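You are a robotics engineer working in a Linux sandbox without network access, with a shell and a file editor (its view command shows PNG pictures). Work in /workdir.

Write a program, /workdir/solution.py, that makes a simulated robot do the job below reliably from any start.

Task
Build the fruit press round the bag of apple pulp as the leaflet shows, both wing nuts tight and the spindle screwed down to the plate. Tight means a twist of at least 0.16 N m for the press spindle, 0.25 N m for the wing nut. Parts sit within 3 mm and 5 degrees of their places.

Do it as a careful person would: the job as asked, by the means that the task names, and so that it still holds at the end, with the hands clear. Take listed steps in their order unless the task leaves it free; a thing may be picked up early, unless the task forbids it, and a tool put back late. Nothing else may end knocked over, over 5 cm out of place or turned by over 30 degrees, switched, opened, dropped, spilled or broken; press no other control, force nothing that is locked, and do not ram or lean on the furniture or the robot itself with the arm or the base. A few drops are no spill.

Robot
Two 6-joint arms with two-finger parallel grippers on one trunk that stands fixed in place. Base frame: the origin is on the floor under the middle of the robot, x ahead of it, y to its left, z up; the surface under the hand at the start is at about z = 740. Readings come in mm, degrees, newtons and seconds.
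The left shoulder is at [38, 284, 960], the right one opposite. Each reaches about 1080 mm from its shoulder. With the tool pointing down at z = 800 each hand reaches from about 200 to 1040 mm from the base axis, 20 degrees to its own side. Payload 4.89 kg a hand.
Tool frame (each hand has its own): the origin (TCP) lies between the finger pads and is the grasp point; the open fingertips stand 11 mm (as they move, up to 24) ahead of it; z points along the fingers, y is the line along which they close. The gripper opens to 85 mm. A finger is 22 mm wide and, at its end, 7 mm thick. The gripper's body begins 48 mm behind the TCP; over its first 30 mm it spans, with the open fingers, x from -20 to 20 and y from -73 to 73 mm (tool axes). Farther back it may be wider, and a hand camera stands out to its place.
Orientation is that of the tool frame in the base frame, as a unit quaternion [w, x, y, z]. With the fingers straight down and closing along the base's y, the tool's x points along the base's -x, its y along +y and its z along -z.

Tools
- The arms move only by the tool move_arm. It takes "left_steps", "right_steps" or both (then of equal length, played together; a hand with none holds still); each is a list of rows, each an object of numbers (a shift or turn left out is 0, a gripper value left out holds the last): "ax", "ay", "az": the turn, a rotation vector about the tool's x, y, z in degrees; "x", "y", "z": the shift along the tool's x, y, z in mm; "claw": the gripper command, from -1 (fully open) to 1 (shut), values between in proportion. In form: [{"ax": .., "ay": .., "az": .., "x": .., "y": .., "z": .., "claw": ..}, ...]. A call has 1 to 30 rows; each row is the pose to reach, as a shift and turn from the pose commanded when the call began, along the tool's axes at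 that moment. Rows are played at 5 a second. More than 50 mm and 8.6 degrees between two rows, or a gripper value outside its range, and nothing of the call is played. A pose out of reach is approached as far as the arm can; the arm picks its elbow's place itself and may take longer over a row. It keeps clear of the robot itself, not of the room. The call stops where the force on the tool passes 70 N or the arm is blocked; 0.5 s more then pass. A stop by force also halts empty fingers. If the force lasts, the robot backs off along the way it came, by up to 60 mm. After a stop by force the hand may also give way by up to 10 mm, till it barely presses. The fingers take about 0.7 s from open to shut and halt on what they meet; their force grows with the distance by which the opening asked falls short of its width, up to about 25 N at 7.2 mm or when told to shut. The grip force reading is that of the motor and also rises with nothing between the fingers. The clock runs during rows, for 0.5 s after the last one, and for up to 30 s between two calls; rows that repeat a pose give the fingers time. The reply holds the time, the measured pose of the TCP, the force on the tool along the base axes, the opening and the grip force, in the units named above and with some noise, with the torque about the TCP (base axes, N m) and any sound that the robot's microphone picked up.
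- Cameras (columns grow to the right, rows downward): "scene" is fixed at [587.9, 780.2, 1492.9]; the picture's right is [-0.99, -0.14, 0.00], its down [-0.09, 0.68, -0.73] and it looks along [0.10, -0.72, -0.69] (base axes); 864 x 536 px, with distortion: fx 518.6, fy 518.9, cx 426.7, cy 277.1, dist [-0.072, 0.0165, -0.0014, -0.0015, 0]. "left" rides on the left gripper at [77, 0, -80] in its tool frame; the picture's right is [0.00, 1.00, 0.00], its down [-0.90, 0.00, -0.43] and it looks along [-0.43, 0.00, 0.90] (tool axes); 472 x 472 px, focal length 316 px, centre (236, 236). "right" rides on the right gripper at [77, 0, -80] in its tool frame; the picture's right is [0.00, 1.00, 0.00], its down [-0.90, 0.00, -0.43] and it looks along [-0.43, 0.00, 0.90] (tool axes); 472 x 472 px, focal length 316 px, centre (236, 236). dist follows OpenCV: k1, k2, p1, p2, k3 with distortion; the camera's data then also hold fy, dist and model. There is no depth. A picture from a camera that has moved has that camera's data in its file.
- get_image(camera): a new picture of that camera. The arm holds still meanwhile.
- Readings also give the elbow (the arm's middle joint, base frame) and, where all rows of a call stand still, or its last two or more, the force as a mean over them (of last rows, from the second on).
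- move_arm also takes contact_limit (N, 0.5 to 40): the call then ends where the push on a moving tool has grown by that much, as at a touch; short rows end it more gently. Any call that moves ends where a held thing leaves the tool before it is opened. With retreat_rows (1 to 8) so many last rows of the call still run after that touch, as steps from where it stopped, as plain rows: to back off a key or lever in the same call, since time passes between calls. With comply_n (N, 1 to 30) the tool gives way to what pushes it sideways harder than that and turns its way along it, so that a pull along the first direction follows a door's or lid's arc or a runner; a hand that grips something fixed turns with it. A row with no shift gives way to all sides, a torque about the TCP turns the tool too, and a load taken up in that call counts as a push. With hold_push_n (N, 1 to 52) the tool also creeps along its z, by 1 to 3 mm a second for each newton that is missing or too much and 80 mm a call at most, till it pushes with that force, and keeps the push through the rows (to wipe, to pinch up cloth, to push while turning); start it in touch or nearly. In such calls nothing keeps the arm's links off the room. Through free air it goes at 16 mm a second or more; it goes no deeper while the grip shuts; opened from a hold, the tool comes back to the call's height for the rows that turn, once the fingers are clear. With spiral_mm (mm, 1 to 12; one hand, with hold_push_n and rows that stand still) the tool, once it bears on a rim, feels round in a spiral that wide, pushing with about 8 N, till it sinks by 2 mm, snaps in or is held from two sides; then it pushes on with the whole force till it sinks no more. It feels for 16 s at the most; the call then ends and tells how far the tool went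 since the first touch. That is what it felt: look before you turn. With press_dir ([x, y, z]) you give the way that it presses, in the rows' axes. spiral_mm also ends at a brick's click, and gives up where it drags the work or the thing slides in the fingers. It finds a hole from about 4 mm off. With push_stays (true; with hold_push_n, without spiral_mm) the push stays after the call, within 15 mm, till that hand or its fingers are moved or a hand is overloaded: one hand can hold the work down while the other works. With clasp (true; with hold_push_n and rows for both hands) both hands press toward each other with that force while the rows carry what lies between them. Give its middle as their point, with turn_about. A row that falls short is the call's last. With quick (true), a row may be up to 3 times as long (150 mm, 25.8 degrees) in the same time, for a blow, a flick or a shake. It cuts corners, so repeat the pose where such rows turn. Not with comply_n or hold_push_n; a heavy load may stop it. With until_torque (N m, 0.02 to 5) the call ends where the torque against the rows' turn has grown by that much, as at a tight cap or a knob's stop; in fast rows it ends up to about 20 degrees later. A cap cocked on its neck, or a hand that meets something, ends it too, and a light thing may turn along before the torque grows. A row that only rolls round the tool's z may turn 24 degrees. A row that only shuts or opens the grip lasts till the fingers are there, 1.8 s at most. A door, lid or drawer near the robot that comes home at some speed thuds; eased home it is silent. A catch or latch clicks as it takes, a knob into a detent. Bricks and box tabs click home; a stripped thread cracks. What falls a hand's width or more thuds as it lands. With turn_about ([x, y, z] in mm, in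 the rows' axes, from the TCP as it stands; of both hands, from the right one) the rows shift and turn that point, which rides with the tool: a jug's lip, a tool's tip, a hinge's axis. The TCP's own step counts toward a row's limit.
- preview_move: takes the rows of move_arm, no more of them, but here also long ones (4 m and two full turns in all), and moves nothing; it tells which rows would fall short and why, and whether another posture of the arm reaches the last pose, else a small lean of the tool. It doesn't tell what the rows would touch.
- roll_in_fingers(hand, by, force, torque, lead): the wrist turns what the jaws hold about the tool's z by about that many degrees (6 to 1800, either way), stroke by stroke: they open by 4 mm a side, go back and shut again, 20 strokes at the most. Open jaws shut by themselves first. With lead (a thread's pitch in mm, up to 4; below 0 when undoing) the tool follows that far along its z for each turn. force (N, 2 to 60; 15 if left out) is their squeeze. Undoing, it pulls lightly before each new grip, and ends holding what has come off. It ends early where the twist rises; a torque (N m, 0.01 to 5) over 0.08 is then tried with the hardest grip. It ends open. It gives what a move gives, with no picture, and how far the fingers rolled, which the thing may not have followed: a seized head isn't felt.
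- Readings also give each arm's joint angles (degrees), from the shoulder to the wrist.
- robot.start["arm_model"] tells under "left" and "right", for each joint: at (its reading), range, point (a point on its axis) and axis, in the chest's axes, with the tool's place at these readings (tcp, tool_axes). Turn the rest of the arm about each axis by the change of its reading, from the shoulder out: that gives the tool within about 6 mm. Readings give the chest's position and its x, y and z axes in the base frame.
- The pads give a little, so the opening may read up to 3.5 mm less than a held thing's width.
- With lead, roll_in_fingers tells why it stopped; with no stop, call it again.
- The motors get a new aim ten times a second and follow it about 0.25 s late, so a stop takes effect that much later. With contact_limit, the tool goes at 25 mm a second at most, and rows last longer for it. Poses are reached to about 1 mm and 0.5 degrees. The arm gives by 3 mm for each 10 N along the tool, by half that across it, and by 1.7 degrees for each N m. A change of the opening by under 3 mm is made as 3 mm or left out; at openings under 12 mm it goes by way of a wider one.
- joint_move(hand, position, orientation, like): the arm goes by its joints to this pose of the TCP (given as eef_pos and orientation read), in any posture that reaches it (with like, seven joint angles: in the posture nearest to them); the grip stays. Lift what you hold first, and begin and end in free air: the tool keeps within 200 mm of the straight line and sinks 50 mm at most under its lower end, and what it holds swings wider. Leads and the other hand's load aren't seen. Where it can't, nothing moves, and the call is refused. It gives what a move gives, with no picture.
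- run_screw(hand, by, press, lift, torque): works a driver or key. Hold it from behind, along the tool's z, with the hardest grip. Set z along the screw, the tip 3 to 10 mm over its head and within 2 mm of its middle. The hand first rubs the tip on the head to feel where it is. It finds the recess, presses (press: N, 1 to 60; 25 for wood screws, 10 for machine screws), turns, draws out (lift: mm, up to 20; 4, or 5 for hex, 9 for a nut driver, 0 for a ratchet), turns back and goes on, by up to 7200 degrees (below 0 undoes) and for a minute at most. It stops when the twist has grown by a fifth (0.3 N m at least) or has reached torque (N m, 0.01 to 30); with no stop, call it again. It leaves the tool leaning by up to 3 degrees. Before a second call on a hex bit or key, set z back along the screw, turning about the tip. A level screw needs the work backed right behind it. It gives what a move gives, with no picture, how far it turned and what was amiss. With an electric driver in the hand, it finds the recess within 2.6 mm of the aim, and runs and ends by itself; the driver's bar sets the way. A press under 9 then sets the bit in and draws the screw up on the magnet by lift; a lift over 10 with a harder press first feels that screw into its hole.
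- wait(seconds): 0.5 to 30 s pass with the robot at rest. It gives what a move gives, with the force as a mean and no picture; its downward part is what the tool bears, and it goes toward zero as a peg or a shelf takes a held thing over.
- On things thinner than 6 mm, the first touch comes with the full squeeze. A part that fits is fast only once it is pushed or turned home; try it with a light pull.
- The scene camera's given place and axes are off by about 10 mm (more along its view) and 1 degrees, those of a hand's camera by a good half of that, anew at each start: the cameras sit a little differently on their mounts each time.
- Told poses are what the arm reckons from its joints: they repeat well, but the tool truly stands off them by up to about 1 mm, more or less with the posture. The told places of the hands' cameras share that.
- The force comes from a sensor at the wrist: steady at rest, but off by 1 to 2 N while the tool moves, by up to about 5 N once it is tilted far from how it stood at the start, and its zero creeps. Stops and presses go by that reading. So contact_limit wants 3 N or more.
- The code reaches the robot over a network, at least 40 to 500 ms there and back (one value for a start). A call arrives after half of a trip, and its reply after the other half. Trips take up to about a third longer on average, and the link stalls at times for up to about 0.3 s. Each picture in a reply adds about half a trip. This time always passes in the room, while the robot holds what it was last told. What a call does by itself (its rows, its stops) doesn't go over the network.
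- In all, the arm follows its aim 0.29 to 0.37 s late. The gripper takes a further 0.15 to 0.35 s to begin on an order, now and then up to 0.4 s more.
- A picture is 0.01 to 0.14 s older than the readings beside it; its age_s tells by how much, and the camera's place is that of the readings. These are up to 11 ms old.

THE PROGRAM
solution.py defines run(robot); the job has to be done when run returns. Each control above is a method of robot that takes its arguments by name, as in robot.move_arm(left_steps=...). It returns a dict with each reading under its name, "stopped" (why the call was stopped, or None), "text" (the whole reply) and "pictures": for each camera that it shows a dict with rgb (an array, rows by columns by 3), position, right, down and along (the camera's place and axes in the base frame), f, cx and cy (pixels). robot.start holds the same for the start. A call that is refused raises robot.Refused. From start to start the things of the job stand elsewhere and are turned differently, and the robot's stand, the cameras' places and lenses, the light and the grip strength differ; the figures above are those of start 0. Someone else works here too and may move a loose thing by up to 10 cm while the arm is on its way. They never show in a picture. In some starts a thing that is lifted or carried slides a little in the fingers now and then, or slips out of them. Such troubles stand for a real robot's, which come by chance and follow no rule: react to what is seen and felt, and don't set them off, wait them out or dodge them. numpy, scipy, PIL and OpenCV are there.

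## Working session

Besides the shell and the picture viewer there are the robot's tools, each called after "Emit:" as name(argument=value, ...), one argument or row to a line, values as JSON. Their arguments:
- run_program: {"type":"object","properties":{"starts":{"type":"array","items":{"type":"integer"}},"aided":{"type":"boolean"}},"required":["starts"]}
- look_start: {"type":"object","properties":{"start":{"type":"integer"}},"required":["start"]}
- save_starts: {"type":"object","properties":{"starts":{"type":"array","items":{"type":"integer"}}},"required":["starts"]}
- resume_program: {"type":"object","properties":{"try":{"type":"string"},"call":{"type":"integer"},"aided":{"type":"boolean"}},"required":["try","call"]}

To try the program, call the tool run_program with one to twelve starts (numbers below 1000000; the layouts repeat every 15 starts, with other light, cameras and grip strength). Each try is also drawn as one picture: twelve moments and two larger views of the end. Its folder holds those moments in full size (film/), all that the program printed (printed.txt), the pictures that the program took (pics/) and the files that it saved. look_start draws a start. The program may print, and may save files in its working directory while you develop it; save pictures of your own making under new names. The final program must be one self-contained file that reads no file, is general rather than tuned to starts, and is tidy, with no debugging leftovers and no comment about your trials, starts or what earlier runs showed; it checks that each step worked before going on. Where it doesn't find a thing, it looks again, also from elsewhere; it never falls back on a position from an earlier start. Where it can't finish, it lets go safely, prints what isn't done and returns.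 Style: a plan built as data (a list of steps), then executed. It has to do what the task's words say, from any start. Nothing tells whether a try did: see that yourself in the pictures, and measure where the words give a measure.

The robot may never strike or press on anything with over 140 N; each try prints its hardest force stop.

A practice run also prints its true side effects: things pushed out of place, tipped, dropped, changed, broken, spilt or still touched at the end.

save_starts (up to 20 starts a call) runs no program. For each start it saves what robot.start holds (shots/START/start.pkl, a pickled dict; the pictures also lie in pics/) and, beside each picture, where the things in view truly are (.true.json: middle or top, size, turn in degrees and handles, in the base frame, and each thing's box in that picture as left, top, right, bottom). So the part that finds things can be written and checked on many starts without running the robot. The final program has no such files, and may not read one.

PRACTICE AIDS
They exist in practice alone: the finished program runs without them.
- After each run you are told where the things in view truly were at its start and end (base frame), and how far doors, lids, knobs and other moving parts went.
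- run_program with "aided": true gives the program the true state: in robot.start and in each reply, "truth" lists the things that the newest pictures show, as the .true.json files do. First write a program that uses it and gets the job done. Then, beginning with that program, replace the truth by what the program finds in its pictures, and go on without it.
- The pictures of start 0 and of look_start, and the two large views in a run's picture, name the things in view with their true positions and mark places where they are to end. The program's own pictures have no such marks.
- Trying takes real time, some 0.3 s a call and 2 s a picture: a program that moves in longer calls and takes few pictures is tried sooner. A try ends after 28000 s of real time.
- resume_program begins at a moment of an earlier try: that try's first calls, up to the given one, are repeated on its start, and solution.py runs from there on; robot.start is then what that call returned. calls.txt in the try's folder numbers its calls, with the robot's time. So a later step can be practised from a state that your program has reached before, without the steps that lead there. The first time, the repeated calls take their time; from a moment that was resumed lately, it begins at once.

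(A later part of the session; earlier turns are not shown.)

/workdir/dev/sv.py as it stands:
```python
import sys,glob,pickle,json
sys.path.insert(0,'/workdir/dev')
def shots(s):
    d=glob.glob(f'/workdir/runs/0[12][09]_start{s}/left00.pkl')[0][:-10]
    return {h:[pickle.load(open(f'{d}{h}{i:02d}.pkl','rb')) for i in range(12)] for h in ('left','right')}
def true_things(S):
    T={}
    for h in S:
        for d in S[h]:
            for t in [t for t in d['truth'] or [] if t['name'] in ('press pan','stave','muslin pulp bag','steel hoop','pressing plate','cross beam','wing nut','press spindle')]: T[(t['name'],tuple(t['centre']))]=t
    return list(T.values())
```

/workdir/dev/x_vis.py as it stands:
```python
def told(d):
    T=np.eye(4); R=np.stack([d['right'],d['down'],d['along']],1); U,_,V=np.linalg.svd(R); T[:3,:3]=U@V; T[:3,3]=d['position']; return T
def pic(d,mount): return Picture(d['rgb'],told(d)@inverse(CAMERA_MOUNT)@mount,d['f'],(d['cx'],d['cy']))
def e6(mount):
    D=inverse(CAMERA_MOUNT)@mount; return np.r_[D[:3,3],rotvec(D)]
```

```bash
cd /workdir; cat dev/p2_edges.py dev/p3_parts.py
```

```text
# ---------------------------------------------------------------- pictures and edge fitting

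CAMERA_MOUNT = shift(77, 0, -80) @ turn(-Y * 25.5) @ turn(Z * 90)


def sample(image, uv):
    """Bilinear values of an image at pixel positions (the first pixel's middle is 0.5, 0.5)."""
    uv = np.clip(np.nan_to_num(np.asarray(uv, np.float32)), -50, 4000) - 0.5
    flat = uv.reshape(-1, 2)
    rows = -(-len(flat) // 512)
    grid = np.zeros((max(rows, 1) * 512, 2), np.float32)
    grid[:len(flat)] = flat
    values = cv2.remap(image, grid.reshape(-1, 512, 2), None, cv2.INTER_LINEAR, borderMode=cv2.BORDER_REPLICATE)
    return values.reshape(-1, *image.shape[2:])[:len(flat)].reshape(uv.shape[:-1] + image.shape[2:])


class Picture:
    """One hand camera picture with the camera's pose."""

    def __init__(self, rgb, pose, focal, centre, tint=None):
        self.rgb = np.asarray(rgb, np.float32)
        self.grey = self.rgb.mean(2)
        self.pose, self.focal, self.centre, self.tint = pose, focal, np.asarray(centre, float), tint
        self.clear = np.ones(self.grey.shape, np.float32)

    @property
    def eye(self):
        return self.pose[:3, 3]

    def project(self, points):
        local = (np.asarray(points, float) - self.eye) @ self.pose[:3, :3]
        return self.centre + self.focal * local[..., :2] / np.maximum(local[..., 2:], 1e-3)

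    def rays(self, uv):
        flat = (np.asarray(uv, float) - self.centre) / self.focal
        return unit(np.concatenate([flat, np.ones_like(flat[..., :1])], -1) @ self.pose[:3, :3].T)

    def on_level(self, uv, height):
        rays = self.rays(uv)
        return self.eye + rays * (height - self.eye[2]) / np.minimum(rays[..., 2:], -1e-3)

    def shows(self, uv):
        """Which pixel positions lie in the picture and off the gripper."""
        inside = ((uv > 3) & (uv < np.array(self.grey.shape[::-1]) - 3)).all(-1)
        return inside & (sample(self.clear, uv) > 0.5)


ANY, BRIGHT, DARK, WARM, RIDGE = range(5)


class Edges:
    """Sample points on a model's edges: place, direction, the way out, and what the inner side looks like."""

    def __init__(self):
        self.points, self.along, self.out = np.zeros((3, 0, 3))
        self.kind = np.zeros(0, int)

    def add(self, points, along, out, kind, keep=True):
        points = np.atleast_2d(points)
        keep = np.broadcast_to(keep, len(points))
        self.points = np.vstack([self.points, points[keep]])
        self.along = np.vstack([self.along, np.broadcast_to(along, points.shape)[keep]])
        self.out = np.vstack([self.out, np.broadcast_to(out, points.shape)[keep]])
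        self.kind = np.r_[self.kind, np.broadcast_to(kind, len(points))[keep]]

    def line(self, a, b, count, out, kind):
        self.add(np.linspace(a, b, count), unit(np.subtract(b, a, dtype=float)), out, kind)

    def ring(self, centre, radius, count, kind, keep=None):
        """A level circle; `keep` picks points from their places and outward directions."""
        out = heading(np.arange(count) * 360.0 / count)
        points = np.asarray(centre, float) + radius * out
        self.add(points, np.cross(Z, out), out, kind, True if keep is None else keep(points, out))


def match_edges(picture, edges, pose, reach):
    """For each model point the nearest fitting picture edge: its pixel, the normal, and whether one was found."""
    points = carry(pose, edges.points)
    uv = picture.project(points)
    along = unit(picture.project(points + 0.1 * edges.along @ pose[:3, :3].T) - uv)
    normal = np.stack([-along[:, 1], along[:, 0]], 1)
    outward = ((picture.project(points + 0.1 * edges.out @ pose[:3, :3].T) - uv) * normal).sum(1)
    normal *= np.where(outward < 0, -1, 1)[:, None]
    steps = np.arange(-reach - 3.5, reach + 3.51, 0.25)
    across = uv[:, None] + normal[:, None] * steps[:, None]
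    profile = np.mean([sample(picture.rgb, across + along[:, None] * k) for k in (-1, 0, 1)], 0)
    slope = ndimage.gaussian_filter1d(profile, 3, axis=1, order=1) * 4
    crest = ndimage.gaussian_filter1d(profile[..., :2].mean(2), 4, axis=1, order=2) * -16
    answers = [norm(slope) / np.sqrt(3), -slope.mean(2), slope.mean(2), slope[..., 1] - slope[..., 0], crest]
    answer = np.choose(edges.kind[:, None], answers)
    peak = np.zeros(answer.shape, bool)
    peak[:, 1:-1] = (answer[:, 1:-1] >= answer[:, :-2]) & (answer[:, 1:-1] > answer[:, 2:]) & (answer[:, 1:-1] > 2.5)
    merit = np.where(peak & (abs(steps) <= reach), np.sqrt(abs(answer)) * np.exp(-0.5 * (steps / reach) ** 2), 0)
    best, row = np.clip(merit.argmax(1), 1, len(steps) - 2), np.arange(len(uv))
    before, at, after = answer[row, best - 1], answer[row, best], answer[row, best + 1]
    offset = steps[best] + 0.25 * np.clip(0.5 * (before - after) / np.minimum(before - 2 * at + after, -1e-6), -1, 1)
    shown = picture.shows(uv) & picture.shows(uv + 2 * normal) & picture.shows(uv - 2 * normal)
    return uv + normal * offset[:, None], normal, shown & (merit.max(1) > 0), shown


LEVEL = (5.0, 5.0, 0.0, 0.0, 0.0, 10.0)
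LEVEL_ROUND = (5.0, 5.0, 0.0, 0.0, 0.0, 0.0)


def nudge(pose, change):
    return pose @ shift(*change[:3]) @ turn(change[3:])


def fit_edges(pictures, model, pose, freedom=LEVEL, reaches=(4, 3, 2, 1.5)):
    """Move a model till its edges lie on the pictures' edges.

    `model` gives the edges for an eye in the model's frame; `freedom` is how far each of the six
    coordinates may be expected to be off. Returns the pose and the share of the edges that was found.
    """
    freedom = np.array(freedom, float)
    free = np.flatnonzero(freedom)
    change = np.zeros(6)
    share = 0.0
    for reach in reaches:
        here = nudge(pose, change)
        found, shown = [], 0
        for picture in pictures:
            edges = model(carry(inverse(here), picture.eye))
            if len(edges.points):
                uv, normal, hit, seen = match_edges(picture, edges, here, reach)
                found.append((picture, edges.points[hit], uv[hit], normal[hit]))
                shown += seen.sum()
        if sum(len(entry[1]) for entry in found) < 8:
            return here, 0.0

        def misses(values):
            moved = nudge(pose, values)
            return np.concatenate([((p.project(carry(moved, points)) - uv) * normal).sum(1) for p, points, uv, normal in found])

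        for _ in range(4):
            miss = misses(change)
            slopes = np.stack([(misses(change + 0.01 * np.eye(6)[k]) - miss) / 0.01 for k in free], 1)
            weight = 1 / (1 + (miss / (0.25 * reach)) ** 2)
            stiffness = slopes.T @ (slopes * weight[:, None]) + np.diag(1 / freedom[free] ** 2)
            change[free] -= np.linalg.solve(stiffness, slopes.T @ (miss * weight) + change[free] / freedom[free] ** 2)
        share = float((abs(misses(change)) < 0.8).sum() / max(shown, 1))
    return nudge(pose, change), share


def pad_edges(_eye):
    """The edges of the two open finger pads in the tool frame."""
    edges = Edges()
    for side in (-1, 1):
        face = side * 42.6
        edges.line([-11, face, -24.2], [-11, face, 4], 24, -side * Y, DARK)
        edges.line([-5, face, 11], [7, face, 11], 8, Z, DARK)
        edges.line([11, face + side * 1.37, -24.2], [11, face + side * 1.37, 6], 20, side * Y, DARK)
        edges.line([11, face + side * 6.52, -24.2], [11, face + side * 6.52, -8], 12, -side * Y, DARK)
        edges.line([-11, face + side * 0.4, -26.24], [-11, face + side * 1.2, -26.24], 2, -Z, DARK)
    return edges


def find_mount(shots):
    """The camera's true pose on the tool, from where the open pads stand in its pictures."""
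    picture = Picture(np.median([shot["rgb"] for shot in shots], 0), CAMERA_MOUNT, shots[0]["f"], (shots[0]["cx"], shots[0]["cy"]))
    span = 36
    grey = np.pad(cv2.GaussianBlur(np.minimum(picture.grey, 110), (0, 0), 1.2), 2 * span, mode="edge")
    edges = pad_edges(None)
    guesses = []
    for depth, roll in itertools.product(range(-16, 17, 2), (-1.2, 0, 1.2)):
        picture.pose = nudge(CAMERA_MOUNT, [0, 0, depth, 0, 0, roll])
        uv = picture.project(edges.points)
        out = unit(picture.project(edges.points + 0.1 * edges.out) - uv)
        score = 0
        for sign in (1, -1):
            for u, v in np.round(uv + 2.5 * sign * out + span).astype(int):
                score = score + sign * grey[v:v + 2 * span + 1, u:u + 2 * span + 1]
        down, right = np.array(np.unravel_index(score.argmax(), score.shape)) - span
        guesses.append((score.max(), [-0.32 * right, -0.32 * down, depth, 0, 0, roll]))
    picture.pose = nudge(CAMERA_MOUNT, max(guesses)[1])
    tool, share = fit_edges([picture], pad_edges, np.eye(4), (8, 8, 8, 3, 3, 3), (5, 4, 3, 2, 1.5, 1.2))
    return inverse(tool) @ picture.pose, share


SOCKET_RADIUS, SOCKET_TOP, PAN_FLOOR, PAN_RADIUS = 53.0, 65.1, 50.0, 85.3


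def socket_pose(pan, number):
    """Where a stave's foot stands in this socket: x along its width, y across it."""
    return pan @ turn(Z * (22.5 + 45 * number)) @ shift(SOCKET_RADIUS, 0, PAN_FLOOR) @ turn(Z * 90)


def pan_edges(eye):
    edges = Edges()
    for number in range(8):
        mouth = socket_pose(np.eye(4), number) @ shift(z=SOCKET_TOP - PAN_FLOOR)
        for side in (-1, 1):
            edges.line(*carry(mouth, [[-12.5, side * 6.5, 0], [12.5, side * 6.5, 0]]), 6, mouth[:3, 1], RIDGE)
            edges.line(*carry(mouth, [[side * 16.6, -2.3, 0], [side * 16.6, 2.3, 0]]), 2, mouth[:3, 0], RIDGE)
    edges.ring([0, 0, 61.5], PAN_RADIUS, 72, WARM,
               lambda points, out: (((points - eye) * out).sum(1) > 0) & (abs(out[:, 1]) > 0.24) & (out[:, 1] > -0.97))
    return edges


# ---------------------------------------------------------------- shapes of the parts

class Solid:
    """A convex body given by its corners, with an optional bore along the z axis."""

    def __init__(self, corners, bore=0.0, step=3.0):
        self.corners, self.bore = np.asarray(corners, float), bore
        hull = ConvexHull(self.corners)
        self.planes = np.unique(hull.equations.round(5), axis=0)
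        self.triangles = self.corners[hull.simplices]
        points, along, faces = [], [], []
        for face, (triangle, neighbours) in enumerate(zip(hull.simplices, hull.neighbors)):
            for k, other in enumerate(neighbours):
                a, b = self.corners[np.delete(triangle, k)]
                if other > face and hull.equations[face, :3] @ hull.equations[other, :3] < 0.9999:
                    count = max(1, round(norm(b - a) / step))
                    points += [a + (b - a) * (i + 0.5) / count for i in range(count)]
                    along += [unit(b - a)] * count
                    faces += [hull.equations[[face, other], :3]] * count
        self.points, self.along, self.faces = np.array(points), np.array(along), np.array(faces)

    def outline(self, eye, edges):
        """Add the rim of the body and its sharp edges as seen from the eye."""
        facing = (self.faces * (eye - self.points)[:, None]).sum(2) > 0
        sharp = self.faces.prod(1).sum(1) < 0.5
        edges.add(self.points, self.along, self.faces.sum(1), ANY, (facing.sum(1) == 1) | (facing.all(1) & sharp))
        if self.bore:
            edges.ring([0, 0, self.corners[:, 2].max()], self.bore, int(8 + self.bore), ANY)

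    def hides(self, eye, points, slack=0.4):
        """Which of the points lie in or behind the body."""
        start = points @ self.planes[:, :3].T + self.planes[:, 3] + slack
        rate = (eye - points) @ self.planes[:, :3].T
        crossing = -start / np.where(abs(rate) < 1e-9, 1e-9, rate)
        enter, leave = np.where(rate < 0, crossing, 0).max(1).clip(0), np.where(rate >= 0, crossing, 1).min(1).clip(None, 1)
        hidden = enter < leave
        if self.bore:
            radii = [norm((points + (eye - points) * part[:, None])[:, :2]) for part in (enter, leave)]
            hidden &= np.maximum(*radii) > self.bore + slack
        return hidden

    def holds(self, points, slack=0.0):
        inside = (points @ self.planes[:, :3].T + self.planes[:, 3]).max(-1) <= slack
        return inside & (norm(points[..., :2]) >= self.bore - slack)

    def skin(self, step):
        """Points all over the surface, about a step apart."""
        points = []
        for a, b, c in self.triangles:
            count = int(max(norm(b - a), norm(c - a), norm(c - b)) / step * 1.5) + 1
            i, j = np.triu_indices(count + 1)
            points.append(a + np.outer(i, b - a) / count + np.outer(j - i, c - a) / count)
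        points = np.vstack(points)
        points = points[norm(points[:, :2]) >= self.bore]
        return points[np.unique(np.round(points / step * 1.4), axis=0, return_index=True)[1]]


def box(xs, ys, zs):
    return Solid(list(itertools.product(xs, ys, zs)))


def lathe(profile, pose=np.eye(4), oval=1.0, bore=0.0):
    """A body of revolution from (radius, height) pairs."""
    sides = 48 if profile[0][0] > 12 else 24
    rings = [heading(np.arange(sides) * 360 / sides) * [radius, radius * oval, 0] + height * Z for radius, height in profile]
    return Solid(carry(pose, np.vstack(rings)), bore)


def wing(side):
    return Solid([(side * x, y, z) for x, z in ((7, 2), (13, 4), (19.5, 12), (19.5, 20), (15, 20), (7, 11)) for y in (-2, 2)])


POST, STUD_TOP = 100.5, 189.0
SHAPES = {
    "pan": [lathe([(PAN_RADIUS - 4, 44), (PAN_RADIUS, 61.5)], bore=PAN_RADIUS - 4), lathe([(PAN_RADIUS - 4, 44), (PAN_RADIUS - 4, PAN_FLOOR)]),
            box((-114, -82), (-13, 13), (40, 50)), box((82, 114), (-13, 13), (40, 50)), box((-12, 12), (-106, -80), (44, 58))]
    + [lathe([(7, 50), (7, 165)], shift(side * POST)) for side in (-1, 1)]
    + [lathe([(4, 165), (4, STUD_TOP)], shift(side * POST)) for side in (-1, 1)],
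    "bag": [lathe([(31, 0), (36, 7), (37, 16), (37, 46), (35, 57), (28, 66)], oval=0.77)],
    "stave": [box((-15, 15), (-5, 5), (0, 92))],
    "hoop": [lathe([(64.5, 0), (61.5, 16)], bore=45.5)],
    "plate": [lathe([(41, 0), (41, 13)]), lathe([(15, 13), (15, 41.5), (13.5, 43)])],
    "beam": [box((-115, 115), (-12, 12), (0, 15)), lathe([(18, 0), (18, 22)], bore=6.25)],
    "nut": [lathe([(9, 0), (7.75, 12)], bore=4), wing(-1), wing(1)],
    "spindle": [lathe([(6, 0), (6, 74)]), lathe([(6, 73), (10, 78), (10, 96), (9, 97)]), lathe([(6, -44), (6, 44)], shift(z=88) @ turn(Y * 90))],
}


def finger_tip(opening):
    """How far the fingertips stand ahead of the TCP."""
    return float(np.interp(opening, [0, 30, 60, 85], [24, 23.6, 18.8, 11]))


@functools.lru_cache(maxsize=None)
def finger_solids(opening):
    tip, face = finger_tip(opening), opening / 2
    solids = []
    for side in (-1, 1):
        layers = [[(8, face, face + 7, tip), (11, face, face + 10, tip - 5), (11, face, face + 14, tip - 12), (11, face, face + 16, tip - 38)],
                  [(14, face + 6, face + 22, tip - 37), (20, face + 3, face + 33, tip - 46), (20, 8, 56 + 0.22 * opening, -58), (20, 8, 56 + 0.22 * opening, -90)]]
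        for layer in layers:
            solids.append(Solid([(sign * x, side * y, z) for x, *ys, z in layer for y in ys for sign in (-1, 1)], step=99))
    return solids


HAND_SOLIDS = [box((-20, 20), (-40, 40), (-100, -48)), lathe([(42, -230), (42, -88)]),
               box((68, 102), (-17, 17), (-117, -79)), box((30, 90), (-12, 12), (-135, -100)), box((-55, -30), (-20, 20), (-119, -82))]
```

```bash
cd /workdir; cat dev/p4_see.py; cat dev/lg.py; cat dev/lib.py
```

```text
# ---------------------------------------------------------------- finding the parts

@dataclass(eq=False)
class Part:
    kind: str
    pose: np.ndarray


def marks_of(kind, eye):
    """The edges of a part that a camera at the eye can expect to see, in the part's frame."""
    edges = pan_edges(eye) if kind == "pan" else Edges()
    for solid in SHAPES[kind][-2:] if kind == "pan" else SHAPES[kind]:
        solid.outline(eye, edges)
    if kind == "beam":
        for side in (-1, 1):
            edges.ring([side * POST, 0, 15], 4.75, 10, ANY)
    return edges


def model_of(group, others=(), frame=None):
    """The edges of parts that move as one, less those that they or the others hide.

    They are given in `frame`, or else in the frame of the first part.
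    """
    frame = group[0].pose if frame is None else frame
    near = [other for other in others if other not in group and norm(other.pose[:3, 3] - frame[:3, 3]) < 260]
    places = {part: inverse(frame) @ part.pose for part in [*group, *near]}

    def model(eye):
        edges = Edges()
        for part in group:
            place = places[part]
            marks = marks_of(part.kind, carry(inverse(place), eye))
            shown = np.arange(len(marks.points))
            for other, other_place in places.items():
                slack = -0.5 if other not in group else 1.5 if other.kind == "pan" else 0.4
                points, lens = carry(inverse(other_place) @ place, marks.points), carry(inverse(other_place), eye)
                for solid in SHAPES[other.kind]:
                    shown = shown[~solid.hides(lens, points[shown], slack)]
            edges.add(carry(place, marks.points[shown]), marks.along[shown] @ place[:3, :3].T, marks.out[shown] @ place[:3, :3].T, marks.kind[shown])
        return edges
    return model


def mask_gripper(picture, mount, opening):
    """Mark the pixels that the fingers cover."""
    onboard = Picture(picture.rgb, mount, picture.focal, picture.centre)
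    for solid in finger_solids(round(opening)):
        cv2.fillConvexPoly(picture.clear, cv2.convexHull(onboard.project(solid.corners).clip(-3000, 3000).astype(np.int32)), 0)
    picture.clear[-32:] = 0


def table_tint(pictures):
    """The table's red and blue against its green in one camera, as logarithms."""
    pixels = np.log(np.vstack([picture.rgb[:300:4, ::4].reshape(-1, 3) for picture in pictures]) + 4)
    tints = pixels[:, [0, 2]] - pixels[:, 1:2]
    return np.median(tints[(tints < -0.08).all(1)], 0)


def colour_maps(picture):
    """For each colour, where the picture shows it."""
    pixels = np.log(cv2.GaussianBlur(picture.rgb, (0, 0), 0.6) + 4)
    red, blue = np.moveaxis(pixels[..., [0, 2]] - pixels[..., 1:2] - picture.tint, 2, 0)
    green = (red < 0.12) & (abs(blue) < 0.12)
    light = pixels.mean(2) - np.median(pixels[..., 1][green] if green.sum() > 500 else pixels[..., 1])
    return {"green": green, "white": (red > 0.1) & (red < 0.34) & (blue > 0.08) & (light > -0.25),
            "wood": (red > 0.18) & (red < 0.56) & (blue < 0.04) & (blue > -0.4) & (light > -0.6) & ((blue < -0.1) | (light > -0.3)),
            "orange": (red > 0.6) | ((red > 0.45) & (blue > -0.06) & (light > -0.3)),
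            "brown": (red > 0.28) & (red < 0.65) & (blue > -0.1) & (light < -0.3)}


CELL, CORNER, CELLS = 1.5, np.array([540.0, -750.0]), (440, 1120)
FLAT = turn(X * 90) @ shift(z=-46)
ON_EDGE = turn(Y * 90) @ shift(z=-46)


@dataclass
class Look:
    """How a kind of part may lie, and the colours of level cuts through it there."""
    kind: str
    rest: np.ndarray
    period: float
    cuts: tuple
    freedom: tuple = LEVEL


LOOKS = [Look("pan", np.eye(4), 360, ((48, "orange"),)),
         Look("hoop", np.eye(4), 0, ((15.5, "white"),), LEVEL_ROUND),
         Look("plate", np.eye(4), 0, ((12.5, "wood"), (42.5, "white")), LEVEL_ROUND),
         Look("bag", shift(z=3), 180, ((60, "wood"),), (5, 5, 3, 0, 0, 10)),
         Look("beam", np.eye(4), 180, ((14.5, "orange"),)),
         Look("spindle", shift(z=6), 180, ((94, "brown"), (102.5, "white"))),
         Look("stave", np.eye(4), 180, ((91.5, "wood"), (75, "wood"), (2, "wood")), (5, 5, 5, 0, 0, 10)),
         Look("stave", shift(z=5) @ FLAT, 180, ((9.5, "wood"),), (5, 5, 5, 5, 10, 20)),
         Look("nut", np.eye(4), 180, ((11.5, "white"), (19.5, "white")))]
COUNTS = {"stave": 8, "nut": 2}


class Survey:
    """What a set of pictures from above says about level cuts through the work table."""

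    def __init__(self, pictures):
        self.pictures = pictures
        self.colours = [colour_maps(picture) for picture in pictures]
        pixels = np.stack(np.meshgrid(*[np.arange(n) + 0.5 for n in pictures[0].grey.shape[::-1]]), -1)
        self.weights = [np.float32(np.clip((-picture.rays(pixels)[..., 2] - 0.55) / 0.25, 0, 1) * picture.clear) for picture in pictures]
        self.green = self.cut(0, "green")
        _, labels, stats, _ = cv2.connectedComponentsWithStats(cv2.erode(np.uint8(self.green > 0.6), np.ones((3, 3))))
        self.table = np.zeros(CELLS, np.uint8)
        cv2.fillConvexPoly(self.table, cv2.convexHull(cv2.findNonZero(np.uint8(labels == 1 + stats[1:, 4].argmax()))), 1)

    def cut(self, height, colour):
        """For each cell at this height over the table, the share of the pictures that show the colour there."""
        total = np.zeros((*CELLS, 2), np.float32)
        for picture, colours, weight in zip(self.pictures, self.colours, self.weights):
            frame = np.stack([Y * CELL, X * CELL, np.r_[CORNER, TABLE + height] - picture.eye], 1)
            lens = np.array([[picture.focal, 0, picture.centre[0] - 0.5], [0, picture.focal, picture.centre[1] - 0.5], Z])
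            total += cv2.warpPerspective(np.dstack([colours[colour] * weight, weight]), lens @ picture.pose[:3, :3].T @ frame,
                                         CELLS[::-1], flags=cv2.INTER_LINEAR | cv2.WARP_INVERSE_MAP)
        return total[..., 0] / np.maximum(total[..., 1], 0.6)

    def guesses(self, look, count):
        """Poses at which the cuts agree best with the look, each with its score."""
        solids = SHAPES[look.kind]
        radius = max(norm(carry(look.rest, solid.corners)[:, :2]).max() for solid in solids)
        span = np.arange(-int(radius / CELL) - 7, int(radius / CELL) + 8) * CELL
        best, best_yaw = np.zeros((2, *CELLS), np.float32)
        stencils = []
        for height, colour in look.cuts:
            cells = carry(inverse(look.rest), np.stack(np.meshgrid(span, span, [height], indexing="ij"), -1)[:, :, 0])
            inside = np.float32(np.any([solid.holds(cells, 0.3) for solid in solids], 0))
            around = cv2.dilate(inside, disc(5)) - cv2.dilate(inside, disc(1))
            stencils.append((self.cut(height, colour), inside / inside.sum() - around / around.sum()))
        for yaw in np.arange(0, look.period or 1, min(15, 260 / radius)):
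            spin = cv2.getRotationMatrix2D((len(span) // 2,) * 2, yaw, 1)
            score = np.mean([cv2.filter2D(cut, -1, cv2.warpAffine(stencil, spin, stencil.shape)) for cut, stencil in stencils], 0)
            best_yaw[score > best] = yaw
            best = np.maximum(best, score)
        best *= self.table
        rows, columns = np.nonzero((best == cv2.dilate(best, disc(6))) & (best > 0.15))
        peaks = sorted(zip(best[rows, columns], rows, columns), reverse=True)[:count]
        return [(score, stand(*(CORNER + CELL * np.array([i, j])), TABLE, best_yaw[i, j]) @ look.rest) for score, i, j in peaks]

    def views_of(self, pose, count=6):
        """The pictures that show a place from nearest."""
        place = pose[:3, 3]
        showing = [picture for picture in self.pictures if picture.shows(picture.project(place))]
        return sorted(showing, key=lambda picture: norm(picture.eye - place))[:count]

    def find(self, kind, count, known):
        """Up to `count` parts of this kind that are not among the known ones."""
        found = []
        for look in (look for look in LOOKS if look.kind == kind):
            for score, guess in self.guesses(look, 2 * COUNTS.get(kind, 1) + 3):
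                part = Part(kind, guess)
                if score > 0.2 and not any(overlap(part, other) > 0.5 for other in known):
                    views = self.views_of(guess)
                    part.pose, _ = fit_edges(views, model_of([part], known), guess, look.freedom, (6, 4, 3))
                    part.pose, share = fit_edges(views, model_of([part], known), part.pose, look.freedom, (3, 2, 1.5))
                    if share > 0.4 and score * share > 0.16:
                        found.append((share + 0.5 * score, part))
        parts = []
        for _, part in sorted(found, key=lambda entry: -entry[0]):
            if len(parts) < count and not any(overlap(part, other) > 0.15 for other in parts + known):
                parts.append(part)
        return parts

    def clutter(self, parts):
        """Heights over the table of what is neither bare table nor one of the parts."""
        unknown = np.uint8(self.green < 0.15) & self.table
        for part in parts:
            if part.kind != "spindle" or lean_of(part.pose) > 20:
                unknown[cv2.dilate(np.uint8(height_map([part]) > 0), disc(8 if part.kind == "pan" else 3)) > 0] = 0
        unknown = np.uint8(ndimage.binary_fill_holes(cv2.morphologyEx(unknown, cv2.MORPH_OPEN, disc(3))))
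        count, labels, stats, _ = cv2.connectedComponentsWithStats(unknown)
        white, depth = self.cut(15, "white"), cv2.distanceTransform(unknown, cv2.DIST_L2, 3) * CELL
        heights = np.zeros(CELLS, np.float32)
        for label in range(1, count):
            cells, area = labels == label, stats[label, 4] * CELL ** 2
            if area > 30000 or stats[label, 1] + stats[label, 3] > CELLS[0] - 10:
                heights[cells] = np.minimum(25 + 1.5 * depth[cells], 300)
            else:
                heights[cells] = 23 if area > 14000 or white[cells].mean() > 0.4 else 41
        return heights


def disc(radius):
    return cv2.getStructuringElement(cv2.MORPH_ELLIPSE, (2 * radius + 1,) * 2)


@functools.lru_cache(maxsize=None)
def skin_of(kind, step):
    return np.vstack([solid.skin(step) for solid in SHAPES[kind]])


def overlap(part, other):
    """The share of a part's surface that lies inside another part."""
    if norm(part.pose[:3, 3] - other.pose[:3, 3]) > 250:
        return 0.0
    points = carry(inverse(other.pose) @ part.pose, skin_of(part.kind, 6))
    return float(np.any([solid.holds(points, 1.0) for solid in SHAPES[other.kind]], 0).mean())


def cells_of(points):
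    """Row and column of the map cells under these points."""
    index = np.round((points[..., :2] - CORNER) / CELL).astype(int)
    return index[..., 0].clip(0, CELLS[0] - 1), index[..., 1].clip(0, CELLS[1] - 1)


def cell_distances(pose):
    x, y = (CORNER[k] + CELL * np.arange(CELLS[k]) - pose[k, 3] for k in (0, 1))
    return np.hypot(x[:, None], y)


def height_map(parts):
    """The height of the parts over each cell of the table."""
    heights = np.zeros(CELLS, np.float32)
    for part in parts:
        points = carry(part.pose, skin_of(part.kind, 2))
        np.maximum.at(heights, cells_of(points), points[:, 2] - TABLE)
    return cv2.morphologyEx(heights, cv2.MORPH_CLOSE, np.ones((2, 2)))
import sys,re
f=sys.argv[1]; a=float(sys.argv[2]) if len(sys.argv)>2 else 0; b=float(sys.argv[3]) if len(sys.argv)>3 else 1e9; mode=sys.argv[4] if len(sys.argv)>4 else 'all'
for l in open(f'/workdir/runs/{f}/log.txt'):
    try: t=float(l.split()[0])
    except: continue
    if not a<=t<=b: continue
    if mode=='odd':
        m=re.search(r'share ([0-9.]+)',l); e=re.search(r'ERR \[(.*?)\]',l); d=re.search(r' d \[(.*?)\]',l); lo=re.search(r'lowered \[(.*?)\]',l)
        big=lambda x,k: x and max(abs(float(v)) for v in x.group(1).split(','))>k
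        if m and float(m.group(1))>.5 and not big(e,2.6) and not big(d,2.5): continue
        if 'STEP' in l or 'gripped' in l or (lo and not big(lo,2.2)) or ('stroke' in l and 'True' in l): continue
        if 'LEG stave' in l and 'tilt 0' in l and 'socket' in l: continue
    print(re.sub(r'\s+',' ',l.replace(', ',',').replace('[','').replace(']','').replace('-0.0','0').replace('0.0,','0,'))[:170].strip())
import sys,os,pickle,glob,time
sys.path.insert(0,'/workdir/dev')
_src=''.join(open(f).read() for f in sorted(glob.glob('/workdir/dev/p[0-9]_*.py')))
open('/tmp/all.py','w').write(_src)
exec(compile(_src,'/tmp/all.py','exec'))
exec(open('/workdir/dev/x_vis.py').read())
from sv import shots,true_things
NAMES={'press pan':'pan','stave':'stave','muslin pulp bag':'bag','steel hoop':'hoop','pressing plate':'plate','cross beam':'beam','wing nut':'nut','press spindle':'spindle'}
def true_pose(t):
    k=NAMES[t['name']]; c=t['centre']
    if k=='stave' and t['tilt']>45: return k,shift(*c)@turn(Z*t['yaw'])@turn(X*90)@shift(z=-46)
    P=stand(c[0],c[1],t['foot_top_z'][0],t['yaw'])
    return k,(P@shift(0,10.3,0) if k=='pan' else P)
def overlay(p,pts,scale=3,pad=25,dots=True,size=None):
    uv=p.project(pts); lo=np.maximum(uv.min(0)-pad,0).astype(int); hi=np.minimum(uv.max(0)+pad,472).astype(int)
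    if size: scale=size/max(hi-lo)
    im=cv2.resize(p.rgb[lo[1]:hi[1],lo[0]:hi[0],::-1].clip(0,255).astype(np.uint8),None,fx=scale,fy=scale,interpolation=cv2.INTER_CUBIC)
    if dots:
        for q in (uv-lo)*scale: cv2.circle(im,(int(q[0]),int(q[1])),1,(255,0,0),-1)
    return im
def sheet(ims,cols,out='/tmp/a.png'):
    h=max(i.shape[0] for i in ims); w=max(i.shape[1] for i in ims); W=np.zeros(((len(ims)+cols-1)//cols*h,cols*w,3),np.uint8)
    for k,i in enumerate(ims): W[k//cols*h:k//cols*h+i.shape[0],k%cols*w:k%cols*w+i.shape[1]]=i
    cv2.imwrite(out,W)
np.set_printoptions(precision=2,suppress=True,linewidth=170)
def survey_pics(s,idx=None):
    MM=pickle.load(open('/workdir/dev/mounts.pkl','rb')); S=shots(s); out=[]
    for h in HANDS:
        P=[pic(d,MM[s,h]) for i,d in enumerate(S[h]) if idx is None or i in idx[h]]; t=table_tint(P)
        for p in P: p.tint=t; mask_gripper(p,MM[s,h],85)
        out+=P
    return out,[true_pose(t) for t in true_things(S)]
def mid(k,P): return carry(P,[0,0,46 if k=='stave' else 0])
```

```bash
cd /workdir; python dev/lg.py 021_start0 1300 3000 all | head -70; echo ======; python dev/lg.py 021_start14 0 3000 all | head -80
```

```text
1305 #164 press pan share 0.36 d 4.0,-2.3,0.9 a -0.1,0,0.7 ERR -0.7,0.7,1.5 y5 tilt 5.8/0
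1323 gripped 14.8 of 16.5 at -0.3,-3.8,-1.7 F -5.4,-2.6,1.2
1325 stroke 120 free False 827.2,-4.8,953.4 F -0.3,1.8,1.6 M 04 w 14.8 roll -64.13
1328 tighten -68.13 M 0.04 w 14.8 F 3.9,0.4,0.1
1332 tighten -72.13 M 0.08 w 14.8 F 5.4,0,-0.4
1336 tighten -76.13 M 0.09 w 14.8 F 7.6,0.2,-1.2
1340 tighten -80.13 M 0.14 w 14.8 F 10.7,-0.3,-0.8
1344 tighten -84.13 M 0.17 w 14.8 F 13.1,-2.8,-0.7
1348 tighten -88.13 M 0.18 w 14.8 F 13.8,-2.9,-0.8
1352 tighten -92.13 M 0.18 w 14.8 F 13.4,-3.5,-1.2
1356 tighten -96.13 M 0.19 w 14.8 F 14.8,-2.5,0.4
1360 tighten -100.13 M 0.19 w 14.8 F 15.8,-5.2,1.4
1364 tighten -104.13 M 0.18 w 14.8 F 15.0,-4.8,1.0
1367 tighten -108.13 M 0.2 w 14.8 F 15.7,-4.6,1.5
1371 tighten -112.13 M 0.22 w 14.8 F 17.2,-5.6,3.2
1375 tighten -116.13 M 0.22 w 14.8 F 16.8,-7.1,3.0
1379 tighten -120.13 M 0.23 w 14.8 F 17.0,-6.8,3.7
1383 tighten -124.13 M 0.21 w 14.8 F 18.0,-6.6,4.5
1387 tighten -128.13 M 0.21 w 14.8 F 17.5,-6.9,3.8
1391 tighten -132.13 M 0.2 w 14.8 F 18.9,-7.1,5.5
1394 tighten -136.13 M 0.18 w 14.8 F 17.6,-5.6,4.0
1398 tighten -140.13 M 0.17 w 14.8 F 18.0,-6.3,4.2
1402 tighten -144.13 M 0.17 w 14.8 F 18.7,-6.7,5.1
1406 tighten -148.13 M 0.14 w 14.8 F 18.5,-5.9,5.1
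1410 tighten -152.13 M 0.12 w 14.8 F 19.0,-6.0,5.5
1414 tighten -156.13 M 0.1 w 14.8 F 18.2,-5.9,4.6
1418 tighten -160.13 M 0.09 w 14.8 F 18.3,-5.4,4.4
1422 tighten -164.13 M 0.08 w 14.8 F 17.9,-4.8,4.3
1426 tighten -168.13 M 0.07 w 14.8 F 17.6,-5.8,3.6
1433 TEXT left hand out of reach,approached as far as the arm can: row 1 (row 1: joint 6 at its end (1 is at the shoulder); short by 1.0 mm and 12.0 degrees)
1433 stroke 258 free True 825.7,-4.6,953.7 F -1.0,3.8,1.9 M 0.04 w 14.8 roll -66.18
1441 TEXT left hand out of reach,approached as far as the arm can: row 1 (row 1: joint 6 at its end (1 is at the shoulder); short by 1.0 mm and 19.0 degrees)
1441 stroke 156 free True 826.1,-4.8,954.0 F 1.1,5.2,0.0 M 01 w 14.5 roll 137.61
1452 stroke 132 free True 828.0,-4.3,953.3 F 5.8,3.7,-0.5 M 0.04 w 14.5 roll -174.83
1460 TEXT left hand out of reach,approached as far as the arm can: row 3 (row 3: joint 6 at its end (1 is at the shoulder); short by 2.0 mm and 9.0 degrees)
1460 stroke 265 free True 824.5,-4.6,953.3 F -2.1,8.5,-0.5 M 0.07 w 14.5 roll -79.71
1468 TEXT left hand out of reach,approached as far as the arm can: row 1 (row 1: joint 6 at its end (1 is at the shoulder); short by 1.0 mm and 19.0 degrees)
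1468 stroke 170 free True 826.0,-5.1,954.5 F 0.8,7.2,-0.1 M 03 w 14.5 roll 110.5
1479 stroke 160 free True 827.8,-5.4,954.3 F 7.5,6.9,1.1 M 0.03 w 14.0 roll 130.94
1490 stroke 139 free True 828.8,-4.4,953.2 F 11.4,5.6,-0.6 M 0.06 w 14.5 roll 171.8
1500 stroke 98 free False 825.4,-3.2,953.2 F -0.3,0.8,0.3 M -0.1 w 14.5 roll -31.68
1504 tighten -35.68 M 0.09 w 14.5 F 0.2,0.5,0.0
1508 tighten -39.68 M 0.1 w 14.5 F -0.5,0.4,0.0
1512 tighten -43.68 M 0.16 w 14.5 F 3.2,0.6,0.1
1516 tighten -47.68 M 0.21 w 14.5 F 3.4,0.4,0.1
1520 tighten -51.68 M 0.26 w 14.8 F 3.6,0,0.0
1524 tighten -55.68 M 0.35 w 14.8 F 4.1,-0.5,0.0
1528 tighten -59.68 M 0.4 w 15.5 F 3.4,-0.1,0.1
1531 tighten -63.68 M 0.39 w 15.5 F 5.5,-2.7,0.2
1535 tighten -67.68 M 0.45 w 16.0 F 5.0,-3.0,0.5
1544 STEP put wing nut 2 on its post call 800 cpu 93
1544 LEG nut left tilt 24 w 16.5 942.5,-4.3,740.0 -> 855.0,100,740.0
1555 #165 part nut share 0.79 d 0.4,-0.2,-0.2 a 0,0,0 ERR 0.9,0.5,-0.2 y0 tilt 0.0/0
1561 gripped 16.0 of 16.5 at -0.7,0,-0.1 F -1.0,0.6,0.8
1568 #166 hand nut share 0.70 d -0.7,-0.2,0.6 a -0.1,0.4,0.6 ERR 0.9,0.4,-1.2 y-0 tilt 0.4/1
1572 lowered -0.8,0.2,-1.0 True
1575 LEG nut left tilt 0 w 16.5 854.2,100.2,740.0 -> wing nut 2 on its post
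1584 #167 part nut share 0.84 d 0.2,0,-0.2 a 0,0,0.2 ERR 0.4,0.3,-0.2 y0 tilt 0.0/0
1590 gripped 16.8 of 16.5 at -0.1,0.4,-0.1 F 0.2,0.1,0.7
1602 #168 hand nut share 0.74 d -0.7,0,0.8 a 0.2,1.0,-0.6 ERR 0.6,-0.1,-1.9 y-0 tilt 1.0/0
1606 lowered -0.5,0.8,-0.5 True
1610 TROUBLE the left arm did not get where it was sent | move < travel < insert < carry_out < fit
1697 SURVEY missing cpu 100.89 pan(725,-15,802) spi(921,-323,813) nut(855,102,749)
1697 STEP put wing nut 2 on its post call 878 cpu 101
1697 LEG nut left tilt 0 w 16.5 854.6,101.8,740.0 -> wing nut 2 on its post
1713 #193 part nut share 0.84 d 0.2,-0.1,-0.3 a 0,0,0.5 ERR 0.8,0.7,-0.3 y0 tilt 0.0/0
1719 gripped 16.8 of 16.5 at -0.2,0.5,0.1 F 0.2,0.2,0.5
1731 #194 hand nut share 0.79 d -1.1,0.1,0.7 a 0.1,0,0.4 ERR 0.7,-0.3,-1.1 y0 tilt 0.2/0
1736 lowered 0.4,-0.1,-0.8 True
1739 TROUBLE the left arm did not get where it was sent | move < travel < insert < carry_out < fit
======
0 STEP find the parts call 0 cpu 1
36 mount right 1.0
74 mount left 1.0
74 SURVEY missing cpu 28.99 pan(897,127,801) hoo(936,395,747) pla(1030,-157,752) bag(805,-85,778) bea(678,-189,748) spi(919,-211,813) sta(695,360,785) sta(693,592,785) s
74 STEP bring the pan within reach call 50 cpu 29
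74 PULL left 900.4,127.2,740.0 -83.48 -> 820.4,137.2,740.0 -83.48
113 #25 press pan share 0.80 d -1.1,-1.5,-1.3 a 0,0,0.1 ERR -0.9,0.5,-1.3 y-0 tilt 0.0/0
120 gripped 15.6 of 16 at 0.2,0.1,-0.5 F -1.0,0.5,0.2
124 pulled 12.9,-0.7,0.0 0.79 16.0
128 #26 press pan share 0.70 d 4.5,3.5,-0.1 a 0,0,0.3 ERR -0.8,0,-1.4 y-1 tilt 0.0/0
128 PULL left 830.5,141.5,738.6 -81.58 -> 820.5,141.5,738.6 -81.58
134 #27 press pan share 0.81 d -0.1,0,-0.4 a 0,0,0.4 ERR -0.8,0,-1.8 y-0 tilt 0.0/0
139 gripped 15.6 of 16 at -0.2,0.2,-0.4 F -0.6,0.2,0.7
141 pulled 13.6,-1.1,0.2 0.6 16.0
144 #28 press pan share 0.67 d -0.5,0.2,0.3 a 0,0,-0.2 ERR -1.0,-0.2,-1.4 y-1 tilt 0.0/0
144 STEP put the bag in the pan call 70 cpu 40
144 LEG bag left tilt 12 w 57 805.1,-84.9,745.8 -> the bag in the pan
152 #29 part bag share 0.70 d -0.7,0.4,0.0 a 0,0.1,3.3 ERR -0.6,0.5,0.9 y-0 tilt 0.1/0
158 gripped 57.2 of 57 at -0.3,0.6,-0.4 F -0.8,0.5,1.5
166 #30 hand bag share 0.59 d 0.3,0.1,-1.1 a 0,-5.4,0.1 ERR -0.3,-1.0,4.9 y-0 tilt 4.9/0
166 #30 press pan share 0.93 d 1.3,0.2,-0.1 a 0,0,0.4 ERR 0.3,-0.1,-1.5 y-0 tilt 0.0/0
169 #31 hand bag share 0.72 d -0.3,-0.1,0.1 a 0.1,-1.1,0.2 ERR 0.5,-1.1,4.8 y0 tilt 0.9/5
169 #31 press pan share 0.90 d -0.2,0.4,-0.6 a 0,0,0.2 ERR 0.1,0.4,-2.1 y-0 tilt 0.0/0
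173 lowered -0.7,-0.4,11.3 True
176 #32 hand bag share 0.76 d -0.2,0,0.5 a 0.1,-0.1,-0.2 ERR 0.1,-1.4,3.8 y0 tilt 0.3/6
176 #32 press pan share 0.91 d 0.1,-0.3,0.1 a 0,0,-0.1 ERR 0.3,0.1,-2.0 y-0 tilt 0.0/0
180 #33 hand bag share 0.64 d 0.6,0,-1.8 a 0,0,0.2 ERR 0.1,-1.8,6.7 y-0 tilt 0.3/6
180 #33 press pan share 0.86 d 0.1,0,0.2 a 0,0,0.0 ERR 0.4,0.1,-1.8 y-0 tilt 0.0/0
184 lowered -1.1,0.2,12.4 True
186 #34 hand bag share 0.62 d 0,0,0.0 a 0.1,0,0 ERR 0.3,-1.0,6.6 y-0 tilt 0.2/6
186 #34 press pan share 0.89 d 0,0.1,-0.1 a 0,0,-0.1 ERR 0.4,0.2,-1.9 y-0 tilt 0.0/0
189 #35 hand bag share 0.64 d -1.3,-0.1,4.9 a 0.2,0.7,0.4 ERR 0.1,-0.2,9.1 y-0 tilt 0.7/3
189 #35 press pan share 0.92 d -0.2,0.2,-0.1 a 0,0,0.1 ERR 0.3,0.4,-2.0 y-0 tilt 0.0/0
193 lowered 0.6,0.4,13.3 True
204 #36 hand bag share 0.63 d 0.1,0,-0.6 a 0,-0.5,-0.5 ERR -0.8,0.7,9.1 y0 tilt 0.7/2
206 lowered 0.8,-0.1,11.1 True
206 TROUBLE something is in the way of the bag | set_down < carry_out < fit
285 SURVEY missing cpu 66.29 pan(825,143,801) hoo(936,395,747) pla(1030,-158,752) bag(805,-85,779) bea(678,-189,748) spi(919,-212,813) sta(695,360,785) sta(693,591,785)
285 STEP put the bag in the pan call 162 cpu 66
285 LEG bag left tilt 12 w 57 805.4,-85.3,746.9 -> the bag in the pan
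321 #61 part bag share 0.73 d -0.8,0.1,0.2 a 0,0.1,1.8 ERR -0.3,0.8,2.1 y-1 tilt 0.1/0
327 gripped 57.2 of 57 at 0,-0.1,-0.2 F -0.6,0.1,0.8
335 #62 hand bag share 0.68 d 1.2,-0.1,1.7 a 0.3,-1.6,-0.2 ERR 0.2,0.9,-1.1 y-0 tilt 1.6/0
335 #62 press pan share 0.94 d 0.1,-1.0,-1.6 a 0,0,0.0 ERR 0.4,0,-1.6 y-0 tilt 0.0/0
338 #63 hand bag share 0.69 d 0.1,0.1,-0.6 a 0.1,0,-0.4 ERR 0.3,0.7,-0.6 y0 tilt 0.0/2
338 #63 press pan share 0.91 d 0.1,0.1,-0.4 a 0,0,0.1 ERR 0.5,0.1,-2.1 y-0 tilt 0.0/0
342 lowered -0.7,0.7,4.1 True
346 #64 hand bag share 0.64 d -0.1,0,0.6 a 0.2,-0.2,-0.5 ERR 0.2,0.2,-1.5 y1 tilt 0.3/2
346 #64 press pan share 0.90 d -0.1,-0.2,0.1 a 0,0,-0.1 ERR 0.4,-0.1,-2.0 y-0 tilt 0.0/0
348 #65 hand bag share 0.67 d 0,-0.1,0.1 a 0,0.1,0.4 ERR 0.2,-0.2,-1.4 y0 tilt 0.3/2
348 #65 press pan share 0.89 d -0.1,-0.1,0.1 a 0,0,0.1 ERR 0.3,-0.2,-1.9 y-0 tilt 0.0/0
355 lowered 0,0.9,3.0 True
358 #66 hand bag share 0.68 d 0,0.1,-0.1 a 0.2,0,-0.8 ERR 0,0,-1.1 y2 tilt 0.3/2
358 #66 press pan share 0.90 d 0.1,0.1,0.3 a 0,0,-0.2 ERR 0.5,-0.1,-1.6 y-0 tilt 0.0/0
361 #67 hand bag share 0.68 d 0,-0.1,0 a 0,-0.1,0.3 ERR -0.3,0.2,-1.4 y1 tilt 0.4/2
361 #67 press pan share 0.89 d -0.1,0,-0.2 a 0,0,0.2 ERR 0.4,-0.2,-1.8 y-0 tilt 0.0/0
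365 lowered -0.1,-0.1,2.9 True
376 #68 hand bag share 0.61 d 0,0,-0.2 a 0,-1.8,-0.3 ERR -0.4,0.3,-1.0 y1 tilt 2.1/2
380 lowered 0.1,-0.1,0.1 True
383 TROUBLE the bag does not go into its seat | carry_out < fit
459 SURVEY missing cpu 96.23 pan(824,143,801) hoo(936,395,747) pla(1030,-157,752) bag(805,-86,779) bea(678,-189,748) spi(919,-211,813) sta(695,360,785) sta(693,592,786)
459 STEP put the bag in the pan call 258 cpu 96
459 LEG bag left tilt 12 w 57 805.5,-85.8,747.0 -> the bag in the pan
500 #93 part bag share 0.70 d -0.9,-0.1,0.2 a 0,0,2.7 ERR -0.4,0.1,2.2 y-0 tilt 0.0/0
506 gripped 57.2 of 57 at 0,-0.2,-0.4 F -0.6,-0.7,0.4
515 #94 hand bag share 0.70 d 1.6,0.1,1.1 a 0.1,-3.3,-0.2 ERR 0.3,0.2,-0.5 y1 tilt 3.1/0
515 #94 press pan share 0.88 d 0.3,-1.2,-1.5 a 0,0,-0.1 ERR 0.5,-0.3,-1.5 y-0 tilt 0.0/0
518 #95 hand bag share 0.64 d -0.1,0,0.7 a 0.1,1.6,0.0 ERR -0.1,0.4,-1.1 y1 tilt 1.7/3
518 #95 press pan share 0.85 d -0.1,0.6,-0.3 a 0,0,0.2 ERR 0.5,0.3,-1.8 y-0 tilt 0.0/0
522 lowered 0.2,0.5,3.0 True
525 #96 hand bag share 0.61 d 0,0,-0.6 a 0,0.1,0 ERR 0.6,0.4,0.0 y1 tilt 0.2/2
525 #96 press pan share 0.92 d 0.1,-0.5,0 a 0,0,-0.1 ERR 0.6,-0.2,-1.9 y-0 tilt 0.0/0
528 #97 hand bag share 0.68 d 0.1,0,-0.1 a 0.2,0.1,-0.2 ERR 0.5,-0.1,-0.6 y1 tilt 0.3/2
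528 #97 press pan share 0.91 d -0.2,0.3,-0.2 a 0,0,0.1 ERR 0.4,0,-2.1 y-0 tilt 0.0/0
533 lowered -0.7,0.9,3.7 True
537 #98 hand bag share 0.62 d -0.2,-0.1,0.0 a 0.1,-0.9,0.3 ERR 0.1,0.2,-0.6 y0 tilt 1.1/1
537 #98 press pan share 0.84 d 0.1,-0.1,0.0 a 0,0,-0.1 ERR 0.5,0,-2.1 y-0 tilt 0.0/0
540 #99 hand bag share 0.60 d 0.1,-0.1,0.7 a 0.1,0.4,0.6 ERR 0,-0.2,-1.6 y0 tilt 0.4/2
540 #99 press pan share 0.90 d -0.2,0,0.0 a 0,0,0.1 ERR 0.3,-0.1,-2.1 y-0 tilt 0.0/0
544 lowered 0.3,0.1,3.0 True
```

```bash
cd /workdir; python dev/lg.py 021_start1 0 3000 odd | cut -c1-140 | head -90
```

```text
46 mount left 1.0
93 mount right 1.0
93 SURVEY missing cpu 31.3 pan(855,64,801) hoo(976,419,747) pla(959,-160,752) bag(781,-184,779) bea(648,-142,748) spi(985,-351,813) sta(831,
128 PULL left 857.8,65.7,740.0 -60.04 -> 777.8,55.7,740.0 -60.04
146 pulled 13.5,3.2,-0.4 0.62 15.9
150 #26 press pan share 0.46 d 2.6,5.2,-0.2 a 0,0,0.6 ERR -1.9,-1.4,-0.4 y-1 tilt 0.0/0
150 PULL left 785.8,65.1,739.6 -58.35 -> 785.8,65.1,739.6 -68.35
173 pulled 6.2,3.8,-0.5 0.69 17.8
177 LEG bag left tilt 12 w 57 781.4,-184.2,746.6 -> the bag in the pan
367 lowered 0,-0.1,3.3 True
385 TEXT the left tool went since the first touch: -3.0,2.1,-3.5
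385 felt -2.8,2.2,-0.3 F 0.4,0.1,7.1
428 LEG stave left tilt 15 w 10 946.9,280.6,740.5 -> stave 6 in its socket
469 LEG stave left tilt 45 w 30 680.4,181.7,740.4 -> 660,130,740.0
505 #59 part stave share 0.95 d -0.4,3.0,-0.3 a 0,-0.1,-0.4 ERR -0.8,0.3,-0.3 y-0 tilt 0.1/0
536 LEG stave left tilt 38 w 30 785.4,260.3,745.7 -> 855.0,220,832.0
559 #65 hand stave share 0.90 d -1.5,0,0.8 a 0.2,-0.5,0 ERR -0.6,-0.2,-3.8 y-0 tilt 0.4/180
563 lowered 0.1,0,-3.2 False
604 LEG hoop left tilt 0 w 20 975.8,418.9,740.0 -> the hoop on the staves
627 #71 hand hoop share 0.71 d -0.1,0.2,2.7 a -0.2,-2.1,0.3 ERR -0.8,0.7,1.7 tilt 2.4/4
640 LEG plate right tilt 12 w 30 959.1,-160.4,740.0 -> the plate on the bag
681 LEG beam left tilt 0 w 36 648.1,-141.7,740.0 -> the beam on the posts
720 lowered -0.1,-0.1,23.3 True
725 TEXT the left tool went since the first touch: -0.3,-1.0,-10.9
725 TEXT stopped in row 3 (left hand): it sank and bears again,or is held from two sides; the commanded pose is now the measured one
725 felt -0.1,-1.0,12.4 F 0.4,-0.2,2.5
726 TEXT stopped in row 5 (left hand): the held thing left the tool; the commanded pose is now the measured one
726 TROUBLE the beam has left the fingers | send < play < line < insert < carry_out < fit
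824 SURVEY missing 'beam' cpu 66.87 pan(782,63,800) spi(985,-351,813) nut(914,-293,749) nut(732,-391,749)
924 SURVEY missing 'beam' cpu 79.13 pan(782,63,800) spi(985,-351,813) nut(914,-293,749) nut(732,-391,749)
1028 SURVEY missing 'beam' cpu 92.94 pan(782,63,800) spi(985,-351,813) nut(914,-293,749) nut(732,-391,749)
1028 TROUBLE no beam is to be had | next_leg < fit
1129 SURVEY missing 'beam' cpu 103.3 pan(782,63,800) spi(985,-351,813) nut(914,-293,749) nut(732,-391,749)
1229 SURVEY missing 'beam' cpu 114.64 pan(782,63,800) spi(985,-351,813) nut(914,-293,749) nut(732,-391,749)
1333 SURVEY missing 'beam' cpu 127.74 pan(782,63,800) spi(985,-351,813) nut(914,-293,749) nut(732,-391,749)
1333 TROUBLE no beam is to be had | next_leg < fit
1433 SURVEY missing 'beam' cpu 137.05 pan(782,63,800) spi(986,-351,813) nut(914,-293,749) nut(732,-391,749)
1533 SURVEY missing 'beam' cpu 148.74 pan(782,63,800) spi(986,-351,813) nut(914,-293,749) nut(732,-391,749)
1637 SURVEY missing 'beam' cpu 162.95 pan(782,63,800) spi(985,-351,813) nut(914,-293,749) nut(732,-391,749)
1637 TROUBLE no beam is to be had | next_leg < fit
```

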